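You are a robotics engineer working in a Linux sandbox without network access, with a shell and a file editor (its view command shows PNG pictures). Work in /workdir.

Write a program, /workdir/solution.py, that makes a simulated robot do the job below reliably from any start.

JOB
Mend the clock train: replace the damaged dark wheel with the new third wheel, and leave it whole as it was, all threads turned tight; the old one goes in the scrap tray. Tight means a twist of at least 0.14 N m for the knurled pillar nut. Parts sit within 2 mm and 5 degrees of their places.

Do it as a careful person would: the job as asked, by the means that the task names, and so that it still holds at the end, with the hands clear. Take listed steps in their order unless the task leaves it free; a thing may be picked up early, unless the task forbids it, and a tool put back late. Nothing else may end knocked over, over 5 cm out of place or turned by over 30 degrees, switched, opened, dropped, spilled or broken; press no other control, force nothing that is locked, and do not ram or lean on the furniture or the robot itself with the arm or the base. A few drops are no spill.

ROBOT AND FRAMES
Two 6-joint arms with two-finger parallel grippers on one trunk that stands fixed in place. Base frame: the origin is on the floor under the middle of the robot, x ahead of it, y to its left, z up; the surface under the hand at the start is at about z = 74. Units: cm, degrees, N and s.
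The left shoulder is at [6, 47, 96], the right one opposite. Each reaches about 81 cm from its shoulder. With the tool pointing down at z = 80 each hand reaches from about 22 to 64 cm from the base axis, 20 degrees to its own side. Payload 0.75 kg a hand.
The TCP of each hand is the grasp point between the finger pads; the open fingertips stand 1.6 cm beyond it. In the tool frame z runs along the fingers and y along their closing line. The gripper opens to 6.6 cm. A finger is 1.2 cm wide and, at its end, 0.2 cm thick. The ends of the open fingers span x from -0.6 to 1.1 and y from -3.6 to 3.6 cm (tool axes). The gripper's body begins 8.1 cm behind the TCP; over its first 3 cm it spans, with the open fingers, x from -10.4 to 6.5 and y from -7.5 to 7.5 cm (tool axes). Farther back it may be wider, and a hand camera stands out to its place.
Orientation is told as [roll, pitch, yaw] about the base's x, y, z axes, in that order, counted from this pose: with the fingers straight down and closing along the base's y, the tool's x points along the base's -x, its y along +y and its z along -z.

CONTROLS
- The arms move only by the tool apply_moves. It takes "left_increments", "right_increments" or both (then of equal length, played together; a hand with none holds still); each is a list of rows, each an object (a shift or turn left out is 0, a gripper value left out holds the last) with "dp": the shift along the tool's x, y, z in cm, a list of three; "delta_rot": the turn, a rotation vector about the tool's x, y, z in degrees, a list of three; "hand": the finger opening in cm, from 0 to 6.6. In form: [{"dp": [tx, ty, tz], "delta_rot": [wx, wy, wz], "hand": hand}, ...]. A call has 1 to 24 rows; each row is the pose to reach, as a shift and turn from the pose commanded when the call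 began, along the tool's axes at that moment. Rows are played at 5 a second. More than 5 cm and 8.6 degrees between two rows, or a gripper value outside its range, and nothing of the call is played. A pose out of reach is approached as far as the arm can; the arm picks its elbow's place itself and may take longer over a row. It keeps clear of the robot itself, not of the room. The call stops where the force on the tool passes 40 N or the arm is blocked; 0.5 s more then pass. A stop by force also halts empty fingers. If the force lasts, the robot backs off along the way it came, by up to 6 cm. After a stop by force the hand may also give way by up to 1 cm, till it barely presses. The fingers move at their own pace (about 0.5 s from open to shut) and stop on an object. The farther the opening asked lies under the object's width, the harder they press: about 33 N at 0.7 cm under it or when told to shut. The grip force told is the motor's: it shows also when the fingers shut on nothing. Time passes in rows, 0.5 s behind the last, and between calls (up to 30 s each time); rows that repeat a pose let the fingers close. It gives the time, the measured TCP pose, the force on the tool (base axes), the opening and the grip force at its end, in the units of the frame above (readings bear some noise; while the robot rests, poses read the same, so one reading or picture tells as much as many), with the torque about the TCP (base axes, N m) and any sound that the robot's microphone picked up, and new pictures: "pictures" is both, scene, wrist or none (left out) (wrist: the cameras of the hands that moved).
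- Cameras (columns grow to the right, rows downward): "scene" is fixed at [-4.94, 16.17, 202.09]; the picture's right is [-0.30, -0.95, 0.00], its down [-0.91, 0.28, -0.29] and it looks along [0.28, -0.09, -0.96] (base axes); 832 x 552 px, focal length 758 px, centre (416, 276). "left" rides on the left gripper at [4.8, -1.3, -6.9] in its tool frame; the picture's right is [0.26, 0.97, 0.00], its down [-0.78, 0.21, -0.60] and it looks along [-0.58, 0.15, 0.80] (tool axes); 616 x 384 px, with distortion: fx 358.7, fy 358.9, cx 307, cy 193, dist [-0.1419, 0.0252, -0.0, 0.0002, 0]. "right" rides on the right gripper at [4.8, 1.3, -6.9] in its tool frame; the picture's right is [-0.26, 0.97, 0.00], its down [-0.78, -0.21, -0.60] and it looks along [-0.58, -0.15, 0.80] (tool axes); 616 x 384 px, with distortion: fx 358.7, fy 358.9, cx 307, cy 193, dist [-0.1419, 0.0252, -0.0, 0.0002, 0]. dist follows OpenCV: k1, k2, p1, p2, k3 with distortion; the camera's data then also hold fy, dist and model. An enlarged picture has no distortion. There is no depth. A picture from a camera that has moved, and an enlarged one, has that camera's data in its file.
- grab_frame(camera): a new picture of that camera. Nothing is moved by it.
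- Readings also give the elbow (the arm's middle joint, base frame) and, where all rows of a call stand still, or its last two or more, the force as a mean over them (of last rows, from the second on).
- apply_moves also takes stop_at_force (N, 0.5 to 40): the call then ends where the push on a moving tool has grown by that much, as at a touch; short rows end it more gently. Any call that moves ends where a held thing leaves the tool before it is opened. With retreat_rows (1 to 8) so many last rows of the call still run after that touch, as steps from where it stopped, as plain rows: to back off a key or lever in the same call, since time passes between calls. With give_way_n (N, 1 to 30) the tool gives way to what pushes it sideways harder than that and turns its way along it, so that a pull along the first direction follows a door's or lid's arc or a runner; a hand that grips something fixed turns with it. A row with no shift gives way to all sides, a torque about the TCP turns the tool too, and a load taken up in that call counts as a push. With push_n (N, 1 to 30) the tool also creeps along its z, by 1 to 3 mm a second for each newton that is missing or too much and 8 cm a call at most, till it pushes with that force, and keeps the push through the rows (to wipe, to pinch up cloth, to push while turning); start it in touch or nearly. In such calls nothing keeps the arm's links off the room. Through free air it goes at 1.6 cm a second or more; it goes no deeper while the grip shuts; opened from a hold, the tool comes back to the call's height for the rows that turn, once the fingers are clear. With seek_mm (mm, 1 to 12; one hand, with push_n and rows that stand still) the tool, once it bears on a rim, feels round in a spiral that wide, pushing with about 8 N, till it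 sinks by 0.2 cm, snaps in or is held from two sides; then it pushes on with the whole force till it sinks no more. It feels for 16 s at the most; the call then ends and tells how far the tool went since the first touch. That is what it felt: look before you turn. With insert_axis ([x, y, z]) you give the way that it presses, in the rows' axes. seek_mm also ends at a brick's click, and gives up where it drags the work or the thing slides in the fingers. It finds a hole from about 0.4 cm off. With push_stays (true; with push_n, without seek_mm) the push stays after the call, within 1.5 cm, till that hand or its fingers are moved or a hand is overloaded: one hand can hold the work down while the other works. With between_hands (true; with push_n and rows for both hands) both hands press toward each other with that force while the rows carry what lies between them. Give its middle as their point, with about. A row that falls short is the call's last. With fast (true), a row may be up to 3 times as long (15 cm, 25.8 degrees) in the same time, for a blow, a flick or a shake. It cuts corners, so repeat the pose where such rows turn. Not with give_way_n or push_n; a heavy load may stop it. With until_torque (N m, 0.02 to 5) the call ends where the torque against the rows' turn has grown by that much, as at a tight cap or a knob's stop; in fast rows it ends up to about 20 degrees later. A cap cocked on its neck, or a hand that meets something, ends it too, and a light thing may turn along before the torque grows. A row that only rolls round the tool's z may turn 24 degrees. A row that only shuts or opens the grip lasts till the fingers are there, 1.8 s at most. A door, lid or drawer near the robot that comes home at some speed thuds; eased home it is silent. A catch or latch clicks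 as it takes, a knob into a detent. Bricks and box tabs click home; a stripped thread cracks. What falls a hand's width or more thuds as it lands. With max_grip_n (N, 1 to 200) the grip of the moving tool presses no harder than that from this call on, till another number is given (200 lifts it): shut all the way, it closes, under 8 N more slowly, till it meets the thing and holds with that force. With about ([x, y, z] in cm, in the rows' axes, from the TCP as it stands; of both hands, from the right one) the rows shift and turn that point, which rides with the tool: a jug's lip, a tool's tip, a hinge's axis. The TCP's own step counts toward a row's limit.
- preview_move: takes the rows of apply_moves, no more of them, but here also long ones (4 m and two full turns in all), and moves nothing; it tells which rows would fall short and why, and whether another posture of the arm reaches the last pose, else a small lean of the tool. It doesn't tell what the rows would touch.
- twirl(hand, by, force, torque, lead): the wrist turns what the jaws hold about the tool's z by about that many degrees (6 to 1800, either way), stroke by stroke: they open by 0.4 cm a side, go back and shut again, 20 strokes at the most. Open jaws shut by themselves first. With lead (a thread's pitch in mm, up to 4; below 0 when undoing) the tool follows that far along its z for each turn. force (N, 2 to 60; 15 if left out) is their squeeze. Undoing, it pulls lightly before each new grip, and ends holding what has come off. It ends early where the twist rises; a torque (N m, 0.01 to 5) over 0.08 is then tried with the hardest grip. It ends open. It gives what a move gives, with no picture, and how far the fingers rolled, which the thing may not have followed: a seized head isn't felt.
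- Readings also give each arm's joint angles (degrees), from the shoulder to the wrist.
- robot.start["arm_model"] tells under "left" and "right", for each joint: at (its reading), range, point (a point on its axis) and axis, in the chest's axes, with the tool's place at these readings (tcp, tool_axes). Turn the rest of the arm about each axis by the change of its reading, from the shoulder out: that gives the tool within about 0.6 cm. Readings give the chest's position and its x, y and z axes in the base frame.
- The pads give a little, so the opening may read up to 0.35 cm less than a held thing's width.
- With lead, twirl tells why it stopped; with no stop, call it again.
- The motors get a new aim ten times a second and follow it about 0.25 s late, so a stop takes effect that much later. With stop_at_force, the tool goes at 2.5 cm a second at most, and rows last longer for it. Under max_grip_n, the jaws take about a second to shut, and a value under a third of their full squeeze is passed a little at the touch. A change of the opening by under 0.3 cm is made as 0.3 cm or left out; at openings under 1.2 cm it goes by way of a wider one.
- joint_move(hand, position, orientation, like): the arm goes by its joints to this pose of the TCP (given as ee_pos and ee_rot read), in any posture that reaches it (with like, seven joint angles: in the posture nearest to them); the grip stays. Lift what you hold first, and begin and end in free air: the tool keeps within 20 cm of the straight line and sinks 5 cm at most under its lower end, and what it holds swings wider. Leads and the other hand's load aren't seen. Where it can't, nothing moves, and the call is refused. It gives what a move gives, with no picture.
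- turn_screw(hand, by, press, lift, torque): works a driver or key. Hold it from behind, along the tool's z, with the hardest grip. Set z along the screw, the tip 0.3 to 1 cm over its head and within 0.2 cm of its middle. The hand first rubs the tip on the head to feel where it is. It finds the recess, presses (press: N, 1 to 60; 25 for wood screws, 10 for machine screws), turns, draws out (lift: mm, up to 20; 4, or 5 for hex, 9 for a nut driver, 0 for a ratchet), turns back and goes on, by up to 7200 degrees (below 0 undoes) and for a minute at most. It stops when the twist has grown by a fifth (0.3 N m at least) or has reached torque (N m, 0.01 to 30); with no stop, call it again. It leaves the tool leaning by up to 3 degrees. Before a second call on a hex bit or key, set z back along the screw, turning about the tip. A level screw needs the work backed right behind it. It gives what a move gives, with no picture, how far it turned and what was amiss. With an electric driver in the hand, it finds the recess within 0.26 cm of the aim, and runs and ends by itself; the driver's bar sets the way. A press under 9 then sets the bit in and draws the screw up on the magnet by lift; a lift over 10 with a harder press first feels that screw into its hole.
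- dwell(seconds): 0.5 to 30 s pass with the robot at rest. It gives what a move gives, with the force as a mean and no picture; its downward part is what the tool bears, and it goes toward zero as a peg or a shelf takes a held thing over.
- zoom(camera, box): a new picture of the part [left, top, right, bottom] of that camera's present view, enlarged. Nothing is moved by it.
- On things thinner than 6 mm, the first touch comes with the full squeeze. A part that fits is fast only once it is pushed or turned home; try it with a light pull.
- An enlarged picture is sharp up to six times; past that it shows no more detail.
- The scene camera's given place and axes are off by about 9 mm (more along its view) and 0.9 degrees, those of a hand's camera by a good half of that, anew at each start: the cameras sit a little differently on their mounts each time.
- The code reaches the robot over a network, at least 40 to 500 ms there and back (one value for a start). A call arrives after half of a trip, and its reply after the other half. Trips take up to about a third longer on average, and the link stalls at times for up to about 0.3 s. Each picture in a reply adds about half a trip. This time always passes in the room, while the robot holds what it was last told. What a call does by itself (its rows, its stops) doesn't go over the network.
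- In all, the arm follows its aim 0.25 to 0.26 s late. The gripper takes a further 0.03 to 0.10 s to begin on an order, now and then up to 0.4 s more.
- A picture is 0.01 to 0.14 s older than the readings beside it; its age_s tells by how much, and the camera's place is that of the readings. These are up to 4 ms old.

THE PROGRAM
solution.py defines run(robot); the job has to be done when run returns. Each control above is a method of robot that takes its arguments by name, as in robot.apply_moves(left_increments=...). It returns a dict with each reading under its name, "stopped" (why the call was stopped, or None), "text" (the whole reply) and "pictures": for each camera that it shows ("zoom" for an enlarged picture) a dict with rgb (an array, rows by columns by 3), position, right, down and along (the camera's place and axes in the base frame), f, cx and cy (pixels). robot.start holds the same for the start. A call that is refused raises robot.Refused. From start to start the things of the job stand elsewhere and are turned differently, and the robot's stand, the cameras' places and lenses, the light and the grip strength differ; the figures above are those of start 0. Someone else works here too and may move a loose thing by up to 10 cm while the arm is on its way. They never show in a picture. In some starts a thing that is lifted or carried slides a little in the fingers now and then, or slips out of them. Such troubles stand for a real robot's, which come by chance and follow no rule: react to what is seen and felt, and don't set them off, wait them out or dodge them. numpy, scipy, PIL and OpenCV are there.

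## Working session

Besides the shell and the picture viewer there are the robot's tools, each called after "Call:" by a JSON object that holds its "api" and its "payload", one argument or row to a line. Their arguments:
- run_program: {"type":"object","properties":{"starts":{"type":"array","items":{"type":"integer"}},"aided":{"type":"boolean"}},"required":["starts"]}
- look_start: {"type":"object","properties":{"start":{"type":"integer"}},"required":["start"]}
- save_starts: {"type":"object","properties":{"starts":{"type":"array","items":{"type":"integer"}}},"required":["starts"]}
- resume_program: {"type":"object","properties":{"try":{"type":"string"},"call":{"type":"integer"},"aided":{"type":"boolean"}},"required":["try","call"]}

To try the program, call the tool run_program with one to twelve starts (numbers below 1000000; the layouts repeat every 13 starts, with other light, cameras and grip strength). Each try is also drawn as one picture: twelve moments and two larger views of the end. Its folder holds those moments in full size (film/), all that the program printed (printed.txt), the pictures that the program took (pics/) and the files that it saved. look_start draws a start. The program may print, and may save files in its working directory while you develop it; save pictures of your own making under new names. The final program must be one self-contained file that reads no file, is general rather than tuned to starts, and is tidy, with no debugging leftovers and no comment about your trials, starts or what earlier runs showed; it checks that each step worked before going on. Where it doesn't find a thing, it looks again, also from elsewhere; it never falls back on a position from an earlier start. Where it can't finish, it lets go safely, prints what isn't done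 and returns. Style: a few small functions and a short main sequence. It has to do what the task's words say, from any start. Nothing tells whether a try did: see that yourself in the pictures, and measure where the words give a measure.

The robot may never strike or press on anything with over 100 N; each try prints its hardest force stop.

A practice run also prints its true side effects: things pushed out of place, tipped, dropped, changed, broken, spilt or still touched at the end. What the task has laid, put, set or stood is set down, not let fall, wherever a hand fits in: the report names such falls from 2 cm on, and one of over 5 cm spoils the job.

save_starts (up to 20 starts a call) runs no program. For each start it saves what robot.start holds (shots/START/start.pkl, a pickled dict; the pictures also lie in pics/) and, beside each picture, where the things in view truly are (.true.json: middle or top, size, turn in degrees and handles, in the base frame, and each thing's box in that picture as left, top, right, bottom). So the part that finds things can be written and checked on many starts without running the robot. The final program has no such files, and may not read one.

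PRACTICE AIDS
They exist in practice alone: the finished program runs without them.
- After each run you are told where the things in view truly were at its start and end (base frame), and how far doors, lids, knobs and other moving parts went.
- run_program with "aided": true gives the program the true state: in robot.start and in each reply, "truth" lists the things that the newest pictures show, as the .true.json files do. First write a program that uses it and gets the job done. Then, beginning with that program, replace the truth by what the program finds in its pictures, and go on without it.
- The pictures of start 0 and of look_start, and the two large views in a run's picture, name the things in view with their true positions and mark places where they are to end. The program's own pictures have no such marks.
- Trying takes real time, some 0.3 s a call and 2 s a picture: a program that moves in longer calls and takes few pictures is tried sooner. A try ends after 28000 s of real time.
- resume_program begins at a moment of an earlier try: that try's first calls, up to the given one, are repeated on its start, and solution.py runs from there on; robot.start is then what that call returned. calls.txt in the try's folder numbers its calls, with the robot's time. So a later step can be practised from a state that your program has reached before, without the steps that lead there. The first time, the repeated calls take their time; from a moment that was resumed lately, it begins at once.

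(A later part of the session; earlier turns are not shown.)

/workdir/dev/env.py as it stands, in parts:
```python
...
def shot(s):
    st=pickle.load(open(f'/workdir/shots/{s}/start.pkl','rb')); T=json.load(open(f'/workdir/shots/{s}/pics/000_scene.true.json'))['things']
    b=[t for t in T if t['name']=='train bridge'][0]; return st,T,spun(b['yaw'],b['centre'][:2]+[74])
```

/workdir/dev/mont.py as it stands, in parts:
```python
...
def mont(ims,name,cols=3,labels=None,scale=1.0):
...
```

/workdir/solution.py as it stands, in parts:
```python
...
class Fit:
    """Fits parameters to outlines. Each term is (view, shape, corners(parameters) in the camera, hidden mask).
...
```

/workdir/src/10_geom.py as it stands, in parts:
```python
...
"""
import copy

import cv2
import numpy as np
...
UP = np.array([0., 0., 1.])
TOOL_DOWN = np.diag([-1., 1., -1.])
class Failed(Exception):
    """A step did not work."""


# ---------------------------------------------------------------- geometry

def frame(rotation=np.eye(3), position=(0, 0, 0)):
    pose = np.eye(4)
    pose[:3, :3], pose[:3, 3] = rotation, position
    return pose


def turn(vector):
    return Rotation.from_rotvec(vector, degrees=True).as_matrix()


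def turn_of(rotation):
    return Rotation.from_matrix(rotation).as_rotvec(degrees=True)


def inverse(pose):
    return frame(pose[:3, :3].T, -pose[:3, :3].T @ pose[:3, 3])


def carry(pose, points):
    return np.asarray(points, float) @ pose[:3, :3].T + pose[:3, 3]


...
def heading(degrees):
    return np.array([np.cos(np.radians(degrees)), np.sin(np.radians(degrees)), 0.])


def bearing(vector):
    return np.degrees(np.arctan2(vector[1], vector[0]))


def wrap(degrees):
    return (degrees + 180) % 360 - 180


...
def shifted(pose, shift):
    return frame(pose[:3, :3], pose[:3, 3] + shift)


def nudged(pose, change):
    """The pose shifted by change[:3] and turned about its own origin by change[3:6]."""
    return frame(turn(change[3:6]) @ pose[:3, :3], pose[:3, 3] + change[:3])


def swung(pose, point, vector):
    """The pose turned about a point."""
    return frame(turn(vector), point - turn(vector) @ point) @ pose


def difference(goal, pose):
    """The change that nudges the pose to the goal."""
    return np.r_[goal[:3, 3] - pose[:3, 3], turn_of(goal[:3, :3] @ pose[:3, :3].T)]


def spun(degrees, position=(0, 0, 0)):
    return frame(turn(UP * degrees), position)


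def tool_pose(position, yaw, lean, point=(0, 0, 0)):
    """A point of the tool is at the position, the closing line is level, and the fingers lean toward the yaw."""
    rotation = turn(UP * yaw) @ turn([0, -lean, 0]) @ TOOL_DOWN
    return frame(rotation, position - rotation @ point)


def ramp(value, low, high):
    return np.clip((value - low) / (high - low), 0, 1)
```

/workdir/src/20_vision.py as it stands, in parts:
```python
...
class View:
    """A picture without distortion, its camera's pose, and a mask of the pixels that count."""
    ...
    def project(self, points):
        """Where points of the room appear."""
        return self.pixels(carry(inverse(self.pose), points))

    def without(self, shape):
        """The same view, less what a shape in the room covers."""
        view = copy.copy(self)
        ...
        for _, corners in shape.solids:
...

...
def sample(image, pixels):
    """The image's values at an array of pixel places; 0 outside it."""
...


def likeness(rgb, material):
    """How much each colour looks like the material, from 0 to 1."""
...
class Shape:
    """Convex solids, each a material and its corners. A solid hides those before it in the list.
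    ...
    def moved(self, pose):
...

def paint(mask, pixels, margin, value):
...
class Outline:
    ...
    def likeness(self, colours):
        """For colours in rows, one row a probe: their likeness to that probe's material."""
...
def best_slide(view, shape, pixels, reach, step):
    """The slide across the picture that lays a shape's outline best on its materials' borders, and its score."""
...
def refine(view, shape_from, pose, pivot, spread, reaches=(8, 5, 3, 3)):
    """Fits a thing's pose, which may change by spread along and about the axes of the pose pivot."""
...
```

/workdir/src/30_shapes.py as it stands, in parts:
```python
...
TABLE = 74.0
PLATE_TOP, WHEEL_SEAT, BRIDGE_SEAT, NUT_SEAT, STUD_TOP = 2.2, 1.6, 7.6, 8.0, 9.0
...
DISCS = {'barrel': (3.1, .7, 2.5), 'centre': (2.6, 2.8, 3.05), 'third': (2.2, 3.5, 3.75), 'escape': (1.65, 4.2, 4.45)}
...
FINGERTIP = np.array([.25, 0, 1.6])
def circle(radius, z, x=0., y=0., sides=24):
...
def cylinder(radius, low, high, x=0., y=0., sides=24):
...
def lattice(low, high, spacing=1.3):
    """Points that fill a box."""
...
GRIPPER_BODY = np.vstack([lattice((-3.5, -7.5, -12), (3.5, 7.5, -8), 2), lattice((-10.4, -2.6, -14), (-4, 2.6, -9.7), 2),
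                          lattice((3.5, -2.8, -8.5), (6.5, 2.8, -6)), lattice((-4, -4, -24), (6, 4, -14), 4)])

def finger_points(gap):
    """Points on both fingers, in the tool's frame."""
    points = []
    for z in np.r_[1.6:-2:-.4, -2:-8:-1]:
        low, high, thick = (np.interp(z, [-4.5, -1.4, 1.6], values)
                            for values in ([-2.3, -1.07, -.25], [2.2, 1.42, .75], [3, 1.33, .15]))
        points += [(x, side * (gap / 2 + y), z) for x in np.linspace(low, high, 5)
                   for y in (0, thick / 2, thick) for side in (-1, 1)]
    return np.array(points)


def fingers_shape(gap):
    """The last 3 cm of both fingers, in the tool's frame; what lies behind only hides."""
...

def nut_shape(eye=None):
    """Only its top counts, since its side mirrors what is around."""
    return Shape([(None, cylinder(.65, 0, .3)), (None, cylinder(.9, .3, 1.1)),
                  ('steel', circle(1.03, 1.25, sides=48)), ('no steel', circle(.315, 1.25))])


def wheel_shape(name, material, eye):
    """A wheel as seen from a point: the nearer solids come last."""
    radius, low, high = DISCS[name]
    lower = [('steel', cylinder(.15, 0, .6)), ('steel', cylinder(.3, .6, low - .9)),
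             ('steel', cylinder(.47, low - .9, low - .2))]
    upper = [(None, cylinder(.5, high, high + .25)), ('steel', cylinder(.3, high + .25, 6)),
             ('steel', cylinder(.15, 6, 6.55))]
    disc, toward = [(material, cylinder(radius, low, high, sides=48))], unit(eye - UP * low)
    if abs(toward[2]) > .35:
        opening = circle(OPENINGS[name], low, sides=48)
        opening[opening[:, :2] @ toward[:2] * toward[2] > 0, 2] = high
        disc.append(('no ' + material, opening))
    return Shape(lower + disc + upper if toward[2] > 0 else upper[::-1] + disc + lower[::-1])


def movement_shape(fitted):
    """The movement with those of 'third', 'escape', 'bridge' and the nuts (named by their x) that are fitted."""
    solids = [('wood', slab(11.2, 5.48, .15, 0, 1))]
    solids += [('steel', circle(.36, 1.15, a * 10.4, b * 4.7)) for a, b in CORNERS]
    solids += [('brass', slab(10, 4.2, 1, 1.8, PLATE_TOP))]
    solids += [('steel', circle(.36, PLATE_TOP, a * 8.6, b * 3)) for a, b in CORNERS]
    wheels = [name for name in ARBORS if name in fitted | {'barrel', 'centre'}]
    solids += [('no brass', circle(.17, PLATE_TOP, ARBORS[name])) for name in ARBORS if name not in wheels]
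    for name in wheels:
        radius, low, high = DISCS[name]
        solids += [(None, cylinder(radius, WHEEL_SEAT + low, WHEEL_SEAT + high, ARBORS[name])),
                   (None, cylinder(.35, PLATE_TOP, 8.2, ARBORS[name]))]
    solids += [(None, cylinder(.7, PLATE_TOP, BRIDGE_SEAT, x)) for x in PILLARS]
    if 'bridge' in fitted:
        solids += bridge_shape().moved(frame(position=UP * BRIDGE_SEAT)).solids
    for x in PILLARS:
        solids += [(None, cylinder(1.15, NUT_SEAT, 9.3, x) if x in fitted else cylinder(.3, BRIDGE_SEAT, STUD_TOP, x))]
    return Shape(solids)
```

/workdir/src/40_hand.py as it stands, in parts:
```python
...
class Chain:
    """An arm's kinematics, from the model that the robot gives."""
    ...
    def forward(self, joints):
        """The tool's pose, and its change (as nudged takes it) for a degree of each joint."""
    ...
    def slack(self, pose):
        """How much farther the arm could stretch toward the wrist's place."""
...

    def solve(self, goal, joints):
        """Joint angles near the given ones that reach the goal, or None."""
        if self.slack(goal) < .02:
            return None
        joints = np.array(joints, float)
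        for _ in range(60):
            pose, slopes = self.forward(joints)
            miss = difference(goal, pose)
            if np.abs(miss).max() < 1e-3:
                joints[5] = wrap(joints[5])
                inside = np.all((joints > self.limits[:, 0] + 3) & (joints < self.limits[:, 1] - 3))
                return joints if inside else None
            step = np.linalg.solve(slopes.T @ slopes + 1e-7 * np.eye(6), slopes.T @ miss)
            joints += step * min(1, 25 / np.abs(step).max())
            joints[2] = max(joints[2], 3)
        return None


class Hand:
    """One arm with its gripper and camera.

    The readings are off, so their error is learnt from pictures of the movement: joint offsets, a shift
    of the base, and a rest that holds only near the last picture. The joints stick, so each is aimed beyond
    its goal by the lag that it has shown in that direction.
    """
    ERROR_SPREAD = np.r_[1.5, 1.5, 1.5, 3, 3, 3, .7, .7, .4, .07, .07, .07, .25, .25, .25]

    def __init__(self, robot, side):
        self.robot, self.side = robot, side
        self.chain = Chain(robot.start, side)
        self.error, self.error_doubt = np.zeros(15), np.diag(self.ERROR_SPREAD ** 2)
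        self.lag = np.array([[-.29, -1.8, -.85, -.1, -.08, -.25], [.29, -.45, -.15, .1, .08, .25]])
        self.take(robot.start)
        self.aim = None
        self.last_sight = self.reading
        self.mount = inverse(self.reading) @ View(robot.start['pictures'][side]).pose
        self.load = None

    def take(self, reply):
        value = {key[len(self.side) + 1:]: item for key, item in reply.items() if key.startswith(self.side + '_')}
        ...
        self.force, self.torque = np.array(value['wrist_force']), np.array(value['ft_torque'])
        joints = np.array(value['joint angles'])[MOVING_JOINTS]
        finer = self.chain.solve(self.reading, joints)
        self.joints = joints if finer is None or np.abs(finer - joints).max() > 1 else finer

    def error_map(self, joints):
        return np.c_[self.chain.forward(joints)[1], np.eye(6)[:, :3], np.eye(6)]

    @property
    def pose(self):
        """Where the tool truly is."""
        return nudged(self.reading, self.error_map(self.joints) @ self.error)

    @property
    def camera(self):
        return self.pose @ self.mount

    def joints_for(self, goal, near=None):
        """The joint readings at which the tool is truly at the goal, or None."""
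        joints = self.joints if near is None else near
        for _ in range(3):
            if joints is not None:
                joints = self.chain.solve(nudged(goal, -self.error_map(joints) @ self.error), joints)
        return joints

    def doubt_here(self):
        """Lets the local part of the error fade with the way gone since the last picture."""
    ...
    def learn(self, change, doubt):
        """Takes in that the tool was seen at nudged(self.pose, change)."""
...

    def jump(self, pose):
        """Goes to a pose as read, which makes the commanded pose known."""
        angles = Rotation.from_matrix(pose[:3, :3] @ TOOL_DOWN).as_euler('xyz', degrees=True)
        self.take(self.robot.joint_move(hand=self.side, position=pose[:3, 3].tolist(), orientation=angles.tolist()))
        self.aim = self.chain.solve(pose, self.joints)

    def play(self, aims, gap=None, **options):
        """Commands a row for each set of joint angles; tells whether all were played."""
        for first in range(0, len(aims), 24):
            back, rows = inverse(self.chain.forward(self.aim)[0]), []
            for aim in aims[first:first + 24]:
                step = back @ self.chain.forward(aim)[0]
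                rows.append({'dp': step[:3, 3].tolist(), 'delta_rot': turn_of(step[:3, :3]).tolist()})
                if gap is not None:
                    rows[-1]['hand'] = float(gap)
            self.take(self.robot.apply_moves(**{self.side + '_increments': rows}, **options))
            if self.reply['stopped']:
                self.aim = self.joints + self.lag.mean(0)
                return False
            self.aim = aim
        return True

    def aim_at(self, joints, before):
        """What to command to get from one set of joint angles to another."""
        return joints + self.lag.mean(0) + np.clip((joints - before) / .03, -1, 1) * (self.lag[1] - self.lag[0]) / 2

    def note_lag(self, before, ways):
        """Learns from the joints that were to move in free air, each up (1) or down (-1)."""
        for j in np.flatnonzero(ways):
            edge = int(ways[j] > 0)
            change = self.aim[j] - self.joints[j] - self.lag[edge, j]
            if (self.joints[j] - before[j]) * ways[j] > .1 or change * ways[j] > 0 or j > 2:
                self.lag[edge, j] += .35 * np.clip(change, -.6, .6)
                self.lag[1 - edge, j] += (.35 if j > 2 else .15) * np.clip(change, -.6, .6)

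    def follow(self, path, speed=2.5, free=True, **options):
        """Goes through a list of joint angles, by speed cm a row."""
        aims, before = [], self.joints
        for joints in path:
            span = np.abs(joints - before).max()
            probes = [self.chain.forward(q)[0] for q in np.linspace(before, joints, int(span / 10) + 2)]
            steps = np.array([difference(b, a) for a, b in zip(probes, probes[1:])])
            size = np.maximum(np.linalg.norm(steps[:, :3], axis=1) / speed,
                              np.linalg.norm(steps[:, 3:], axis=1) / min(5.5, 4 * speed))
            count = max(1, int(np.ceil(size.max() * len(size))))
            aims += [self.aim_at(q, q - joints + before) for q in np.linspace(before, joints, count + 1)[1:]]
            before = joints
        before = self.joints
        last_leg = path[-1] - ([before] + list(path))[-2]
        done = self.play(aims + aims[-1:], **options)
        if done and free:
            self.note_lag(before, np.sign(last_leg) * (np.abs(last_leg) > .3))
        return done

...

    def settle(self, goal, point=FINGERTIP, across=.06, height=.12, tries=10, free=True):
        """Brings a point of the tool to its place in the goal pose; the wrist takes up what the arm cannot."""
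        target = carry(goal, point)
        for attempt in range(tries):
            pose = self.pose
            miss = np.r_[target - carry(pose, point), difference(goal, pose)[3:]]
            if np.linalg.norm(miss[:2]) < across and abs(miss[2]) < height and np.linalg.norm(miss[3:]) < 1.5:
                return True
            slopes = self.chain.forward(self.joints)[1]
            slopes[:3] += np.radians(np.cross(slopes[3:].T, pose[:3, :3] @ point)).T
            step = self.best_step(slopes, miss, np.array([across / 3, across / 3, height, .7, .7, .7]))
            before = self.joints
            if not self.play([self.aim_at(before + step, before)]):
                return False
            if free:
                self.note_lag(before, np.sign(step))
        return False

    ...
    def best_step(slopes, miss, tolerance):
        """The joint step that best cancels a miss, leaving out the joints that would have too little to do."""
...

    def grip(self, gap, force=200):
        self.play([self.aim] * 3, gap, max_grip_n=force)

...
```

```bash
cd /workdir && python3 - <<'EOF'
s=open('src/30_shapes.py').read()
a=s.index('def nut_shape'); b=s.index('def wheel_shape')
s=s[:a]+'''def nut_shape(eye=None):
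    """Only its top counts, since its side mirrors what is around."""
    top = np.vstack([circle(1.02, 1.4, sides=48), circle(1.05, 1.2, sides=48)])
    return Shape([(None, cylinder(.65, 0, .3)), ('steel', top), ('no steel', circle(.325, 1.4))])


'''+s[b:]
s=s.replace("cylinder(1.15, NUT_SEAT, 9.3, x)","cylinder(1.15, NUT_SEAT, 9.4, x)")
open('src/30_shapes.py','w').write(s)

s=open('src/40_hand.py').read()
s=s.replace('''    def solve(self, goal, joints):
        """Joint angles near the given ones that reach the goal, or None."""
        if self.slack(goal) < .02:
            return None
        joints = np.array(joints, float)
        for _ in range(60):''','''    def usual_joints(self, goal):
        """A first guess of the joint angles for a pose."""
        outward = bearing(goal[:3, 3] - self.hand_length * goal[:3, 2] - self.shoulder)
        sense = np.sign(self.axes[0, 2])
        return np.array([sense * outward, -15, 60, 0, 85, wrap(sense * (outward - yaw_of(goal)))])

    def solve(self, goal, joints):
        """Joint angles near the given ones that reach the goal, or None."""
        if self.slack(goal) < .02:
            return None
        joints = np.array(joints, float)
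        for _ in range(25):''')
s=s.replace("ERROR_SPREAD = np.r_[1.5, 1.5, 1.5, 3, 3, 3, .7, .7, .4,","ERROR_SPREAD = np.r_[1.5, 1.5, 1.5, 3, 3, 3, 1.8, 1.8, .5,")
s=s.replace('''        self.aim = None
        self.last_sight = self.reading
        self.mount = inverse(self.reading) @ View(robot.start['pictures'][side]).pose
        self.load = None
''','''        self.aim = None
        self.last_sight = self.reading
        self.first_view = View(robot.start['pictures'][side])
        self.mount = inverse(self.reading) @ self.first_view.pose
        self.part, self.hold = None, None
''')
s=s.replace('''    @property
    def camera(self):
        return self.pose @ self.mount

''','''    @property
    def load(self):
        """The shape of the part that is held, in the tool's frame."""
        return self.part.shape(carry(inverse(self.hold), self.mount[:3, 3])).moved(self.hold)

''')
s=s.replace('''        joints = self.joints if near is None else near
        for _ in range(3):''','''        joints = self.chain.usual_joints(goal) if near is None else near
        for _ in range(3 if near is None else 2):''')
a=s.index('    def jump('); b=s.index('    def aim_at')
s=s[:a]+'''    def jump(self, pose):
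        """Goes to a pose as read, which makes the commanded pose known."""
        angles = Rotation.from_matrix(pose[:3, :3] @ TOOL_DOWN).as_euler('xyz', degrees=True)
        like = np.insert(self.joints, 2, 0).tolist()
        self.take(self.robot.joint_move(hand=self.side, position=pose[:3, 3].tolist(), orientation=angles.tolist(),
                                        like=like))
        self.aim = self.chain.solve(pose, self.joints)

    def play(self, aims, gap=None, fast=False, **options):
        """Commands a row for each set of joint angles, more where the step is long; tells whether all were played."""
        rows, start = [], self.aim
        for aim in aims:
            count = self.rows_between(start, aim, *((13, 25.4) if fast else (4.6, 8.2)))
            rows += list(np.linspace(start, aim, count + 1)[1:])
            start = aim
        for first in range(0, len(rows), 24):
            back = inverse(self.chain.forward(self.aim)[0])
            steps = [back @ self.chain.forward(row)[0] for row in rows[first:first + 24]]
            increments = [{'dp': step[:3, 3].tolist(), 'delta_rot': turn_of(step[:3, :3]).tolist(),
                           **({} if gap is None else {'hand': float(gap)})} for step in steps]
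            self.take(self.robot.apply_moves(**{self.side + '_increments': increments}, fast=fast, **options))
            self.aim = self.joints if self.reply['stopped'] else rows[first:first + 24][-1]
            if self.part and gap is None and self.gap < self.part.width - .4:
                raise Lost(f'the {self.part.name} slipped out of the fingers')
            if self.reply['stopped']:
                return False
        return True

    def rows_between(self, start, end, shift, swing):
        """How many rows it takes from one set of joint angles to another, by at most so much a row."""
        poses = [self.chain.forward(q)[0] for q in np.linspace(start, end, int(np.abs(end - start).max() / 30) + 2)]
        steps = np.array([difference(b, a) for a, b in zip(poses, poses[1:])])
        size = max(np.linalg.norm(steps[:, :3], axis=1).max() / shift, np.linalg.norm(steps[:, 3:], axis=1).max() / swing)
        return max(1, int(np.ceil(size * len(steps) * (1 if len(steps) == 1 and size <= 1 else 1.06))))

'''+s[b:]
a=s.index('    def follow('); b=s.index('    def settle(')
s=s[:a]+'''    def aims_along(self, path, least=0.):
        """What to command for a path of joint angles; a joint that steps by less than least is left slack."""
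        return [self.aim_at(b, b - (b - a) * (np.abs(b - a) > least)) for a, b in zip(path, path[1:])]

    def follow(self, path, speed=4., free=True, **options):
        """Goes through a list of joint angles, by speed cm a row."""
        rows = [self.joints]
        for joints in path:
            count = self.rows_between(rows[-1], joints, speed, min(7.5, 4 * speed))
            rows += list(np.linspace(rows[-1], joints, count + 1)[1:])
        aims = self.aims_along(rows)
        done = self.play(aims + aims[-1:], **options)
        if free and (not done or np.abs(self.joints - path[-1]).max() > 5):
            self.jump(shifted(self.reading, UP))
            raise Failed(f'the {self.side} arm was held up on its way')
        if free:
            last_leg = path[-1] - ([rows[0]] + list(path))[-2]
            self.note_lag(rows[0], np.sign(last_leg) * (np.abs(last_leg) > .3))
        return done

    def straight(self, start, goal, joints):
        """The joint angles along the straight way between two true poses, or None."""
        way, path = difference(goal, start), [joints]
        count = int(max(np.linalg.norm(way[:3]) / 3, np.linalg.norm(way[3:]) / 8)) + 1
        for share in np.arange(1, count + 1) / count:
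            path.append(self.joints_for(nudged(start, way * share), path[-1]))
            if path[-1] is None:
                return None
        return path[1:]

    def line(self, goal, **options):
        """Goes straight to a true pose."""
        path = self.straight(self.pose, goal, self.joints)
        if path is None:
            raise Failed(f'a place is out of the {self.side} arm\\'s reach')
        return self.follow(path, **options)

    def circle_down(self, start, depth, point, radius):
        """Sinks from a pose while the wrist takes a point of the tool round a widening circle."""
        ends = [self.joints_for(shifted(start, -UP * z), self.joints) for z in (0, depth)]
        wrist = np.linalg.inv(self.slopes_at(point)[:2, 3:5])
        path = [self.joints]
        for share in np.linspace(0, 1, 23):
            offset = radius * min(.4 + share, 8 - 8 * share, 1) * heading(share * 22 * 50)[:2]
            path.append(ends[0] + (ends[1] - ends[0]) * min(1.15 * share, 1) + np.r_[0, 0, 0, wrist @ offset, 0])
        aims = [np.r_[self.aim_at(ends[1], ends[0])[:3] - ends[1][:3] + joints[:3], aim[3:]]
                for joints, aim in zip(path[1:], self.aims_along(path))]
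        self.play(aims + aims[-1:])

    def slopes_at(self, point):
        """How a point of the tool shifts, and how the tool turns, for a degree of each joint."""
        pose, slopes = self.chain.forward(self.joints)
        slopes[:3] += np.radians(np.cross(slopes[3:].T, pose[:3, :3] @ point)).T
        return slopes

'''+s[b:]
s=s.replace('''            slopes = self.chain.forward(self.joints)[1]
            slopes[:3] += np.radians(np.cross(slopes[3:].T, pose[:3, :3] @ point)).T
            step = self.best_step(slopes, miss,''','''            step = self.best_step(self.slopes_at(point), miss,''')
s=s.replace("across=.06, height=.12, tries=10, free=True)","across=.07, height=.12, tries=5)").replace("for attempt in range(tries)","for _ in range(tries)")
s=s.replace('''            if free:
                self.note_lag(before, np.sign(step))''','''            self.note_lag(before, np.sign(step))''')
s=s[:s.index('    def grip(')]+'''    def grip(self, gap):
        self.play([self.aim] * 2, gap)

    def picture(self):
        view = View(self.robot.grab_frame(camera=self.side)['pictures'][self.side])
        view.pose = self.pose @ self.mount
        return view

    def unhidden(self, view):
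        """A picture of this hand less what the fingers and their load hide."""
        shape = fingers_shape(self.gap) + self.load if self.part else fingers_shape(self.gap)
        return view.without(shape.moved(self.pose))

    def find_mount(self, views):
        """Finds how the camera sits, from the open fingers in its pictures."""
        shape, given = fingers_shape(self.gap), self.mount
        trials = []
        for depth in np.arange(-1.5, 1.6, .3):
            points = carry(inverse(shifted(given, given[:3, 2] * depth)), shape.points)
            for view in views:
                slide, score = best_slide(view, shape, view.pixels(points), 64, 3)
                trials.append((score, given[:3, 2] * depth - given[:3, :2] @ slide / view.f * points[0, 2]))
        terms = [(view, shape, lambda x: carry(inverse(nudged(given, x)), shape.points)) for view in views]
        fits = [Fit(terms, [.6] * 3 + [.35] * 3, np.r_[shift, 0, 0, 0], (16, 10, 5, 3, 3))
                for _, shift in sorted(trials, key=lambda trial: -trial[0])[:4]]
        best = max(fits, key=lambda fit: fit.support)
        if best.support > .6:
            self.mount = nudged(given, best.x)
        return best.support > .6

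    def sight(self, view, shape):
        """Corrects the tool's place, and the view's, from a picture of a shape that stands in the room."""
        spread = np.sqrt(np.diag(self.doubt_here())) + [.08, .08, .08, .3, .3, .3]
        pose, seen = self.pose, self.unhidden(view)
        terms = [(seen, shape, lambda x: carry(inverse(nudged(pose, x) @ self.mount), shape.points))]
        fits = [Fit(terms, spread, reaches=(8, 5, 3, 3))]
        lost = spread[3:].max() > 1.5
        if lost or fits[0].support < .5:
            for yaw in (-7, -3.5, 0, 3.5, 7) if lost else (0,):
                turned = swung(pose, shape.points.mean(0), UP * yaw)
                pixels = seen.pixels(terms[0][2](difference(turned, pose)))
                slide, _ = best_slide(seen, shape, pixels, 130 if lost else 40, 4)
                camera = turned @ self.mount
                swing = camera[:3, :2] @ np.degrees([slide[1], -slide[0]]) / view.f
                start = difference(swung(turned, camera[:3, 3], swing), pose)
                fits.append(Fit(terms, spread + [.2, .2, .2, .7, .7, .7], start, (20, 12, 8, 5, 3, 3)))
        fit = max(fits, key=lambda each: each.merit)
        if fit.support < (.55 if lost else .4) or fit.count < (120 if lost else 40):
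            return False
        self.learn(fit.x, fit.doubt + np.diag([.01, .01, .01, .03, .03, .03]) ** 2)
        view.pose = self.pose @ self.mount
        return True

    def gauge(self, view, least):
        """Measures how the held part sits between the pads; tells whether it was seen well enough."""
        seen = view if self.part.shape is nut_shape else view.without(fingers_shape(self.gap).moved(self.pose))
        pads = self.pose @ frame(position=FINGERTIP - UP * .4)
        fits = [refine(seen, self.part.shape, pads @ frame(turn([0, tilt, 0])) @ inverse(pads) @ self.pose @ self.hold,
                       pads, [.3, .05, .3, 1.2, 8, 1.2], (14, 9, 5, 3, 3)) for tilt in (0, -10, 10)]
        fit = max(fits, key=lambda each: each.merit)
        if fit.support > least:
            self.hold = inverse(self.pose) @ fit.pose
        return fit.support > least
'''
open('src/40_hand.py','w').write(s)
g=open('src/10_geom.py').read()
g=g.replace('''    """A step did not work."""
''','''    """A step did not work."""


class Lost(Failed):
    """A part left the fingers."""
''')
g=g.replace('''def ramp(''','''def yaw_of(pose):
    return bearing(pose[:3, 1]) - 90


def ramp(''')
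open('src/10_geom.py','w').write(g)
EOF
cat > src/50_bench.py <<'EOF'


# ---------------------------------------------------------------- the parts and the table

class Part:
    """A part of the movement: how it looks, lies and is held, and where it is.

    A grasp is the tool's pose in the part's frame. With the leans, the part can be fitted; the other grasps only
    serve to move it. At the height entry over its seat it meets the hole or stud that it has to find.
    """
    spins, leans, other_grasps, rests, entry = range(0, 360, 15), (0,), (), (np.eye(4),), .6

    def __init__(self, name, key, seat):
        self.name, self.key, self.seat = name, key, seat
        self.pose, self.fitted = seat, True

    def grasp(self, spin, lean, height=None):
        height = self.lowest_hold + .5 * abs(np.sin(np.radians(lean))) if height is None else height
        return tool_pose(UP * height, spin, lean, self.pad_point(lean))

    def pad_point(self, lean):
        return FINGERTIP

    def guesses(self, place):
        """The ways in which it may lie at a place."""
        return [spun(azimuth, (*place[:2], TABLE)) @ rest for rest in self.rests for azimuth in self.azimuths]

    @property
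    def middle(self):
        return carry(self.pose, UP * self.half_height)


class Nut(Part):
    shape = staticmethod(nut_shape)
    width, opening, lowest_hold, half_height, entry = 2.16, 3.3, .3, .7, STUD_TOP - NUT_SEAT
    leans, azimuths = (0, 15, 23, 30, 37), (0,)
    footprint = circle(1.7, 0)

    def pad_point(self, lean):
        """An upright tool holds the nut on its own axis, so that its last joint alone can turn it."""
        return FINGERTIP if lean else FINGERTIP * UP


class Bridge(Part):
    shape = staticmethod(bridge_shape)
    width, opening, lowest_hold, half_height, entry = 2., 3.4, .05, .2, STUD_TOP - BRIDGE_SEAT
    spins, leans, azimuths = (0, 180), (0, 12, 24), range(0, 360, 6)
    footprint = np.vstack([lattice((-9.7, -1, 0), (9.7, 1, 0)), lattice((-1, -1.8, 0), (1, 1.8, 0))])


class Wheel(Part):
    width, opening, half_height, leans, azimuths = .6, 1.6, 3.3, (27, 20, 34), range(0, 360, 20)
    footprint = np.vstack([lattice((-3, -.8, 0), (3, .8, 0)), lattice((-.5, -2.4, 0), (2.5, 2.4, 0))])

    def __init__(self, name, key, seat, material='brass'):
        super().__init__(name, key, seat)
        radius, low, high = DISCS[key]
        self.material, self.lowest_hold = material, high + .5
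        self.other_grasps = [(lean, None) for lean in (-27, -45, -60, 45, 60)] + [(-88, 1.5), (88, 1.5)]
        self.rests = [self.lying(tilt, height) for tilt, height in (
            (np.degrees(np.arctan2(low, radius - .15)), .13), (np.degrees(np.arctan2(6.6 - high, -radius)), None),
            (30, .1), (45, .1))]

    @staticmethod
    def lying(tilt, height):
        """The wheel tipped over by so much, with its middle over the origin; on its top pivot without a height."""
        axis = turn([0, tilt, 0])[:, 2]
        return frame(turn([0, tilt, 0]), (-3.3 * axis[0], 0, -6.6 * axis[2] if height is None else height))

    def shape(self, eye):
        return wheel_shape(self.key, self.material, eye)


class Bench:
    """The table as the scene camera shows it, in square cells: what is free, and how high the rest may stand."""
    CELL, CORNER, SIZE, CLUTTER = .25, np.array([0, -70]), (380, 560), 3.

    def __init__(self, view):
        cells = np.dstack(np.mgrid[:self.SIZE[0], :self.SIZE[1]]) * self.CELL + self.CORNER
        pixels = view.project(np.dstack([cells, np.full(self.SIZE, TABLE)]))
        colours, seen = sample(cv2.blur(view.rgb, (3, 3)), pixels), sample(view.valid, pixels)
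        mat, red, paper = ((likeness(colours, name) * seen > .5).astype(np.uint8) for name in ('mat', 'red', 'paper'))
        self.free = {'mat': self.tidied(mat, 3, 0), 'red': self.tidied(red, 5, 13)}
        self.leaflets = np.minimum(2.9 * self.depth(self.tidied(paper, 25, 41, 5)), 28)

    @staticmethod
    def tidied(mask, holes, specks, grain=0):
        for operation, size in ((cv2.MORPH_OPEN, grain), (cv2.MORPH_CLOSE, holes), (cv2.MORPH_OPEN, specks)):
            mask = cv2.morphologyEx(mask, operation, np.ones((size, size), np.uint8)) if size else mask
        return mask

    def depth(self, mask):
        """How far each cell lies inside a mask."""
        return cv2.distanceTransform(mask, cv2.DIST_L2, 5) * self.CELL

    def cells(self, points):
        return np.clip((points[..., :2] - self.CORNER) / self.CELL + .5, 0, np.array(self.SIZE) - 1).astype(int)

    def read(self, layer, points):
        cells = self.cells(points)
        return layer[cells[..., 0], cells[..., 1]]

    def update(self, shape):
        """Takes in the solids that are known to stand on the table."""
        tops = np.zeros(self.SIZE, np.float32)
        for _, corners in sorted(shape.solids, key=lambda solid: solid[1][:, 2].max()):
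            paint(tops, self.cells(corners)[:, ::-1], 0, corners[:, 2].max() - TABLE)
        self.room = {name: self.depth(free * (tops == 0)) for name, free in self.free.items()}
        self.known = np.maximum(tops, self.leaflets)
        rough = np.maximum(self.known, self.CLUTTER * (self.room['mat'] == 0))
        self.rough = cv2.dilate(rough.astype(np.float32), np.ones((9, 9), np.uint8))

    def clearance(self, pose, gap):
        """How high a gripper stands over what is under it; its body counts for 0.8 cm less than its fingers."""
        fingers, body = carry(pose, finger_points(round(gap, 1))), carry(pose, GRIPPER_BODY)
        return min(np.min(fingers[:, 2] - self.read(self.known, fingers)),
                   np.min(body[:, 2] - self.read(self.rough, body)) - .8) - TABLE
EOF
python3 - <<'EOF'
import re
p='/workdir/src/30_shapes.py'; s=open(p).read()
s=s.replace("def finger_points(gap):","@functools.cache\ndef finger_points(gap):"); open(p,'w').write(s)
p='/workdir/src/10_geom.py'; s=open(p).read()
s=s.replace("import copy\n","import copy\nimport functools\n"); open(p,'w').write(s)
EOF
cat > /tmp/t.py <<'EOF'
exec(open('/workdir/dev/env.py').read())
ims=[]
for s in range(13):
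    st,T,M=shot(s); v=View(st['pictures']['scene']); t=time.time(); b=Bench(v); b.update(movement_shape({'third','escape','bridge'}).moved(M))
    im=np.dstack([np.clip(b.known*12,0,255)+b.free['red']*200,(b.room['mat']>0)*160,np.clip(b.known*25,0,255)]).clip(0,255).astype(np.uint8)[::-1,::-1][20:330,40:520]
    ims.append(im)
print(time.time()-t)
mont(ims,'/tmp/a.png',4,list(range(13)),.7)
st=shot(0)[0]
for side in('left','right'):
    c=Chain(st,side); s=1 if side=='left' else -1
    for yaw in(0,60,-100):
        G=tool_pose([40,10*s,80],yaw,20); print(side,c.usual_joints(G),c.solve(G,c.usual_joints(G)))
EOF
python3 /tmp/t.py
```

```text
0.05727386474609375
left [ 53.7 -15.   60.    0.   85.   53.7] [ 53.72  35.18  92.41 -23.88  42.81  69.93]
left [ 54.52 -15.    60.     0.    85.   114.52] [ 54.53  46.67  69.99 -18.97  72.82 121.63]
left [ 40.7 -15.   60.    0.   85.  -59.3] [ 40.74  35.96  90.91  24.38  45.3  -75.44]
right [ 53.72 -15.    60.     0.    85.    53.72] [ 53.7   35.14  92.52 -23.9   42.77  69.99]
right [ 45.47 -15.    60.     0.    85.   -14.53] [ 45.46  31.79  98.97   9.78  30.25 -22.19]
right [ 51.18 -15.    60.     0.    85.   151.18] [ 51.16  54.14  55.27  -9.47  88.27 152.9 ]
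```

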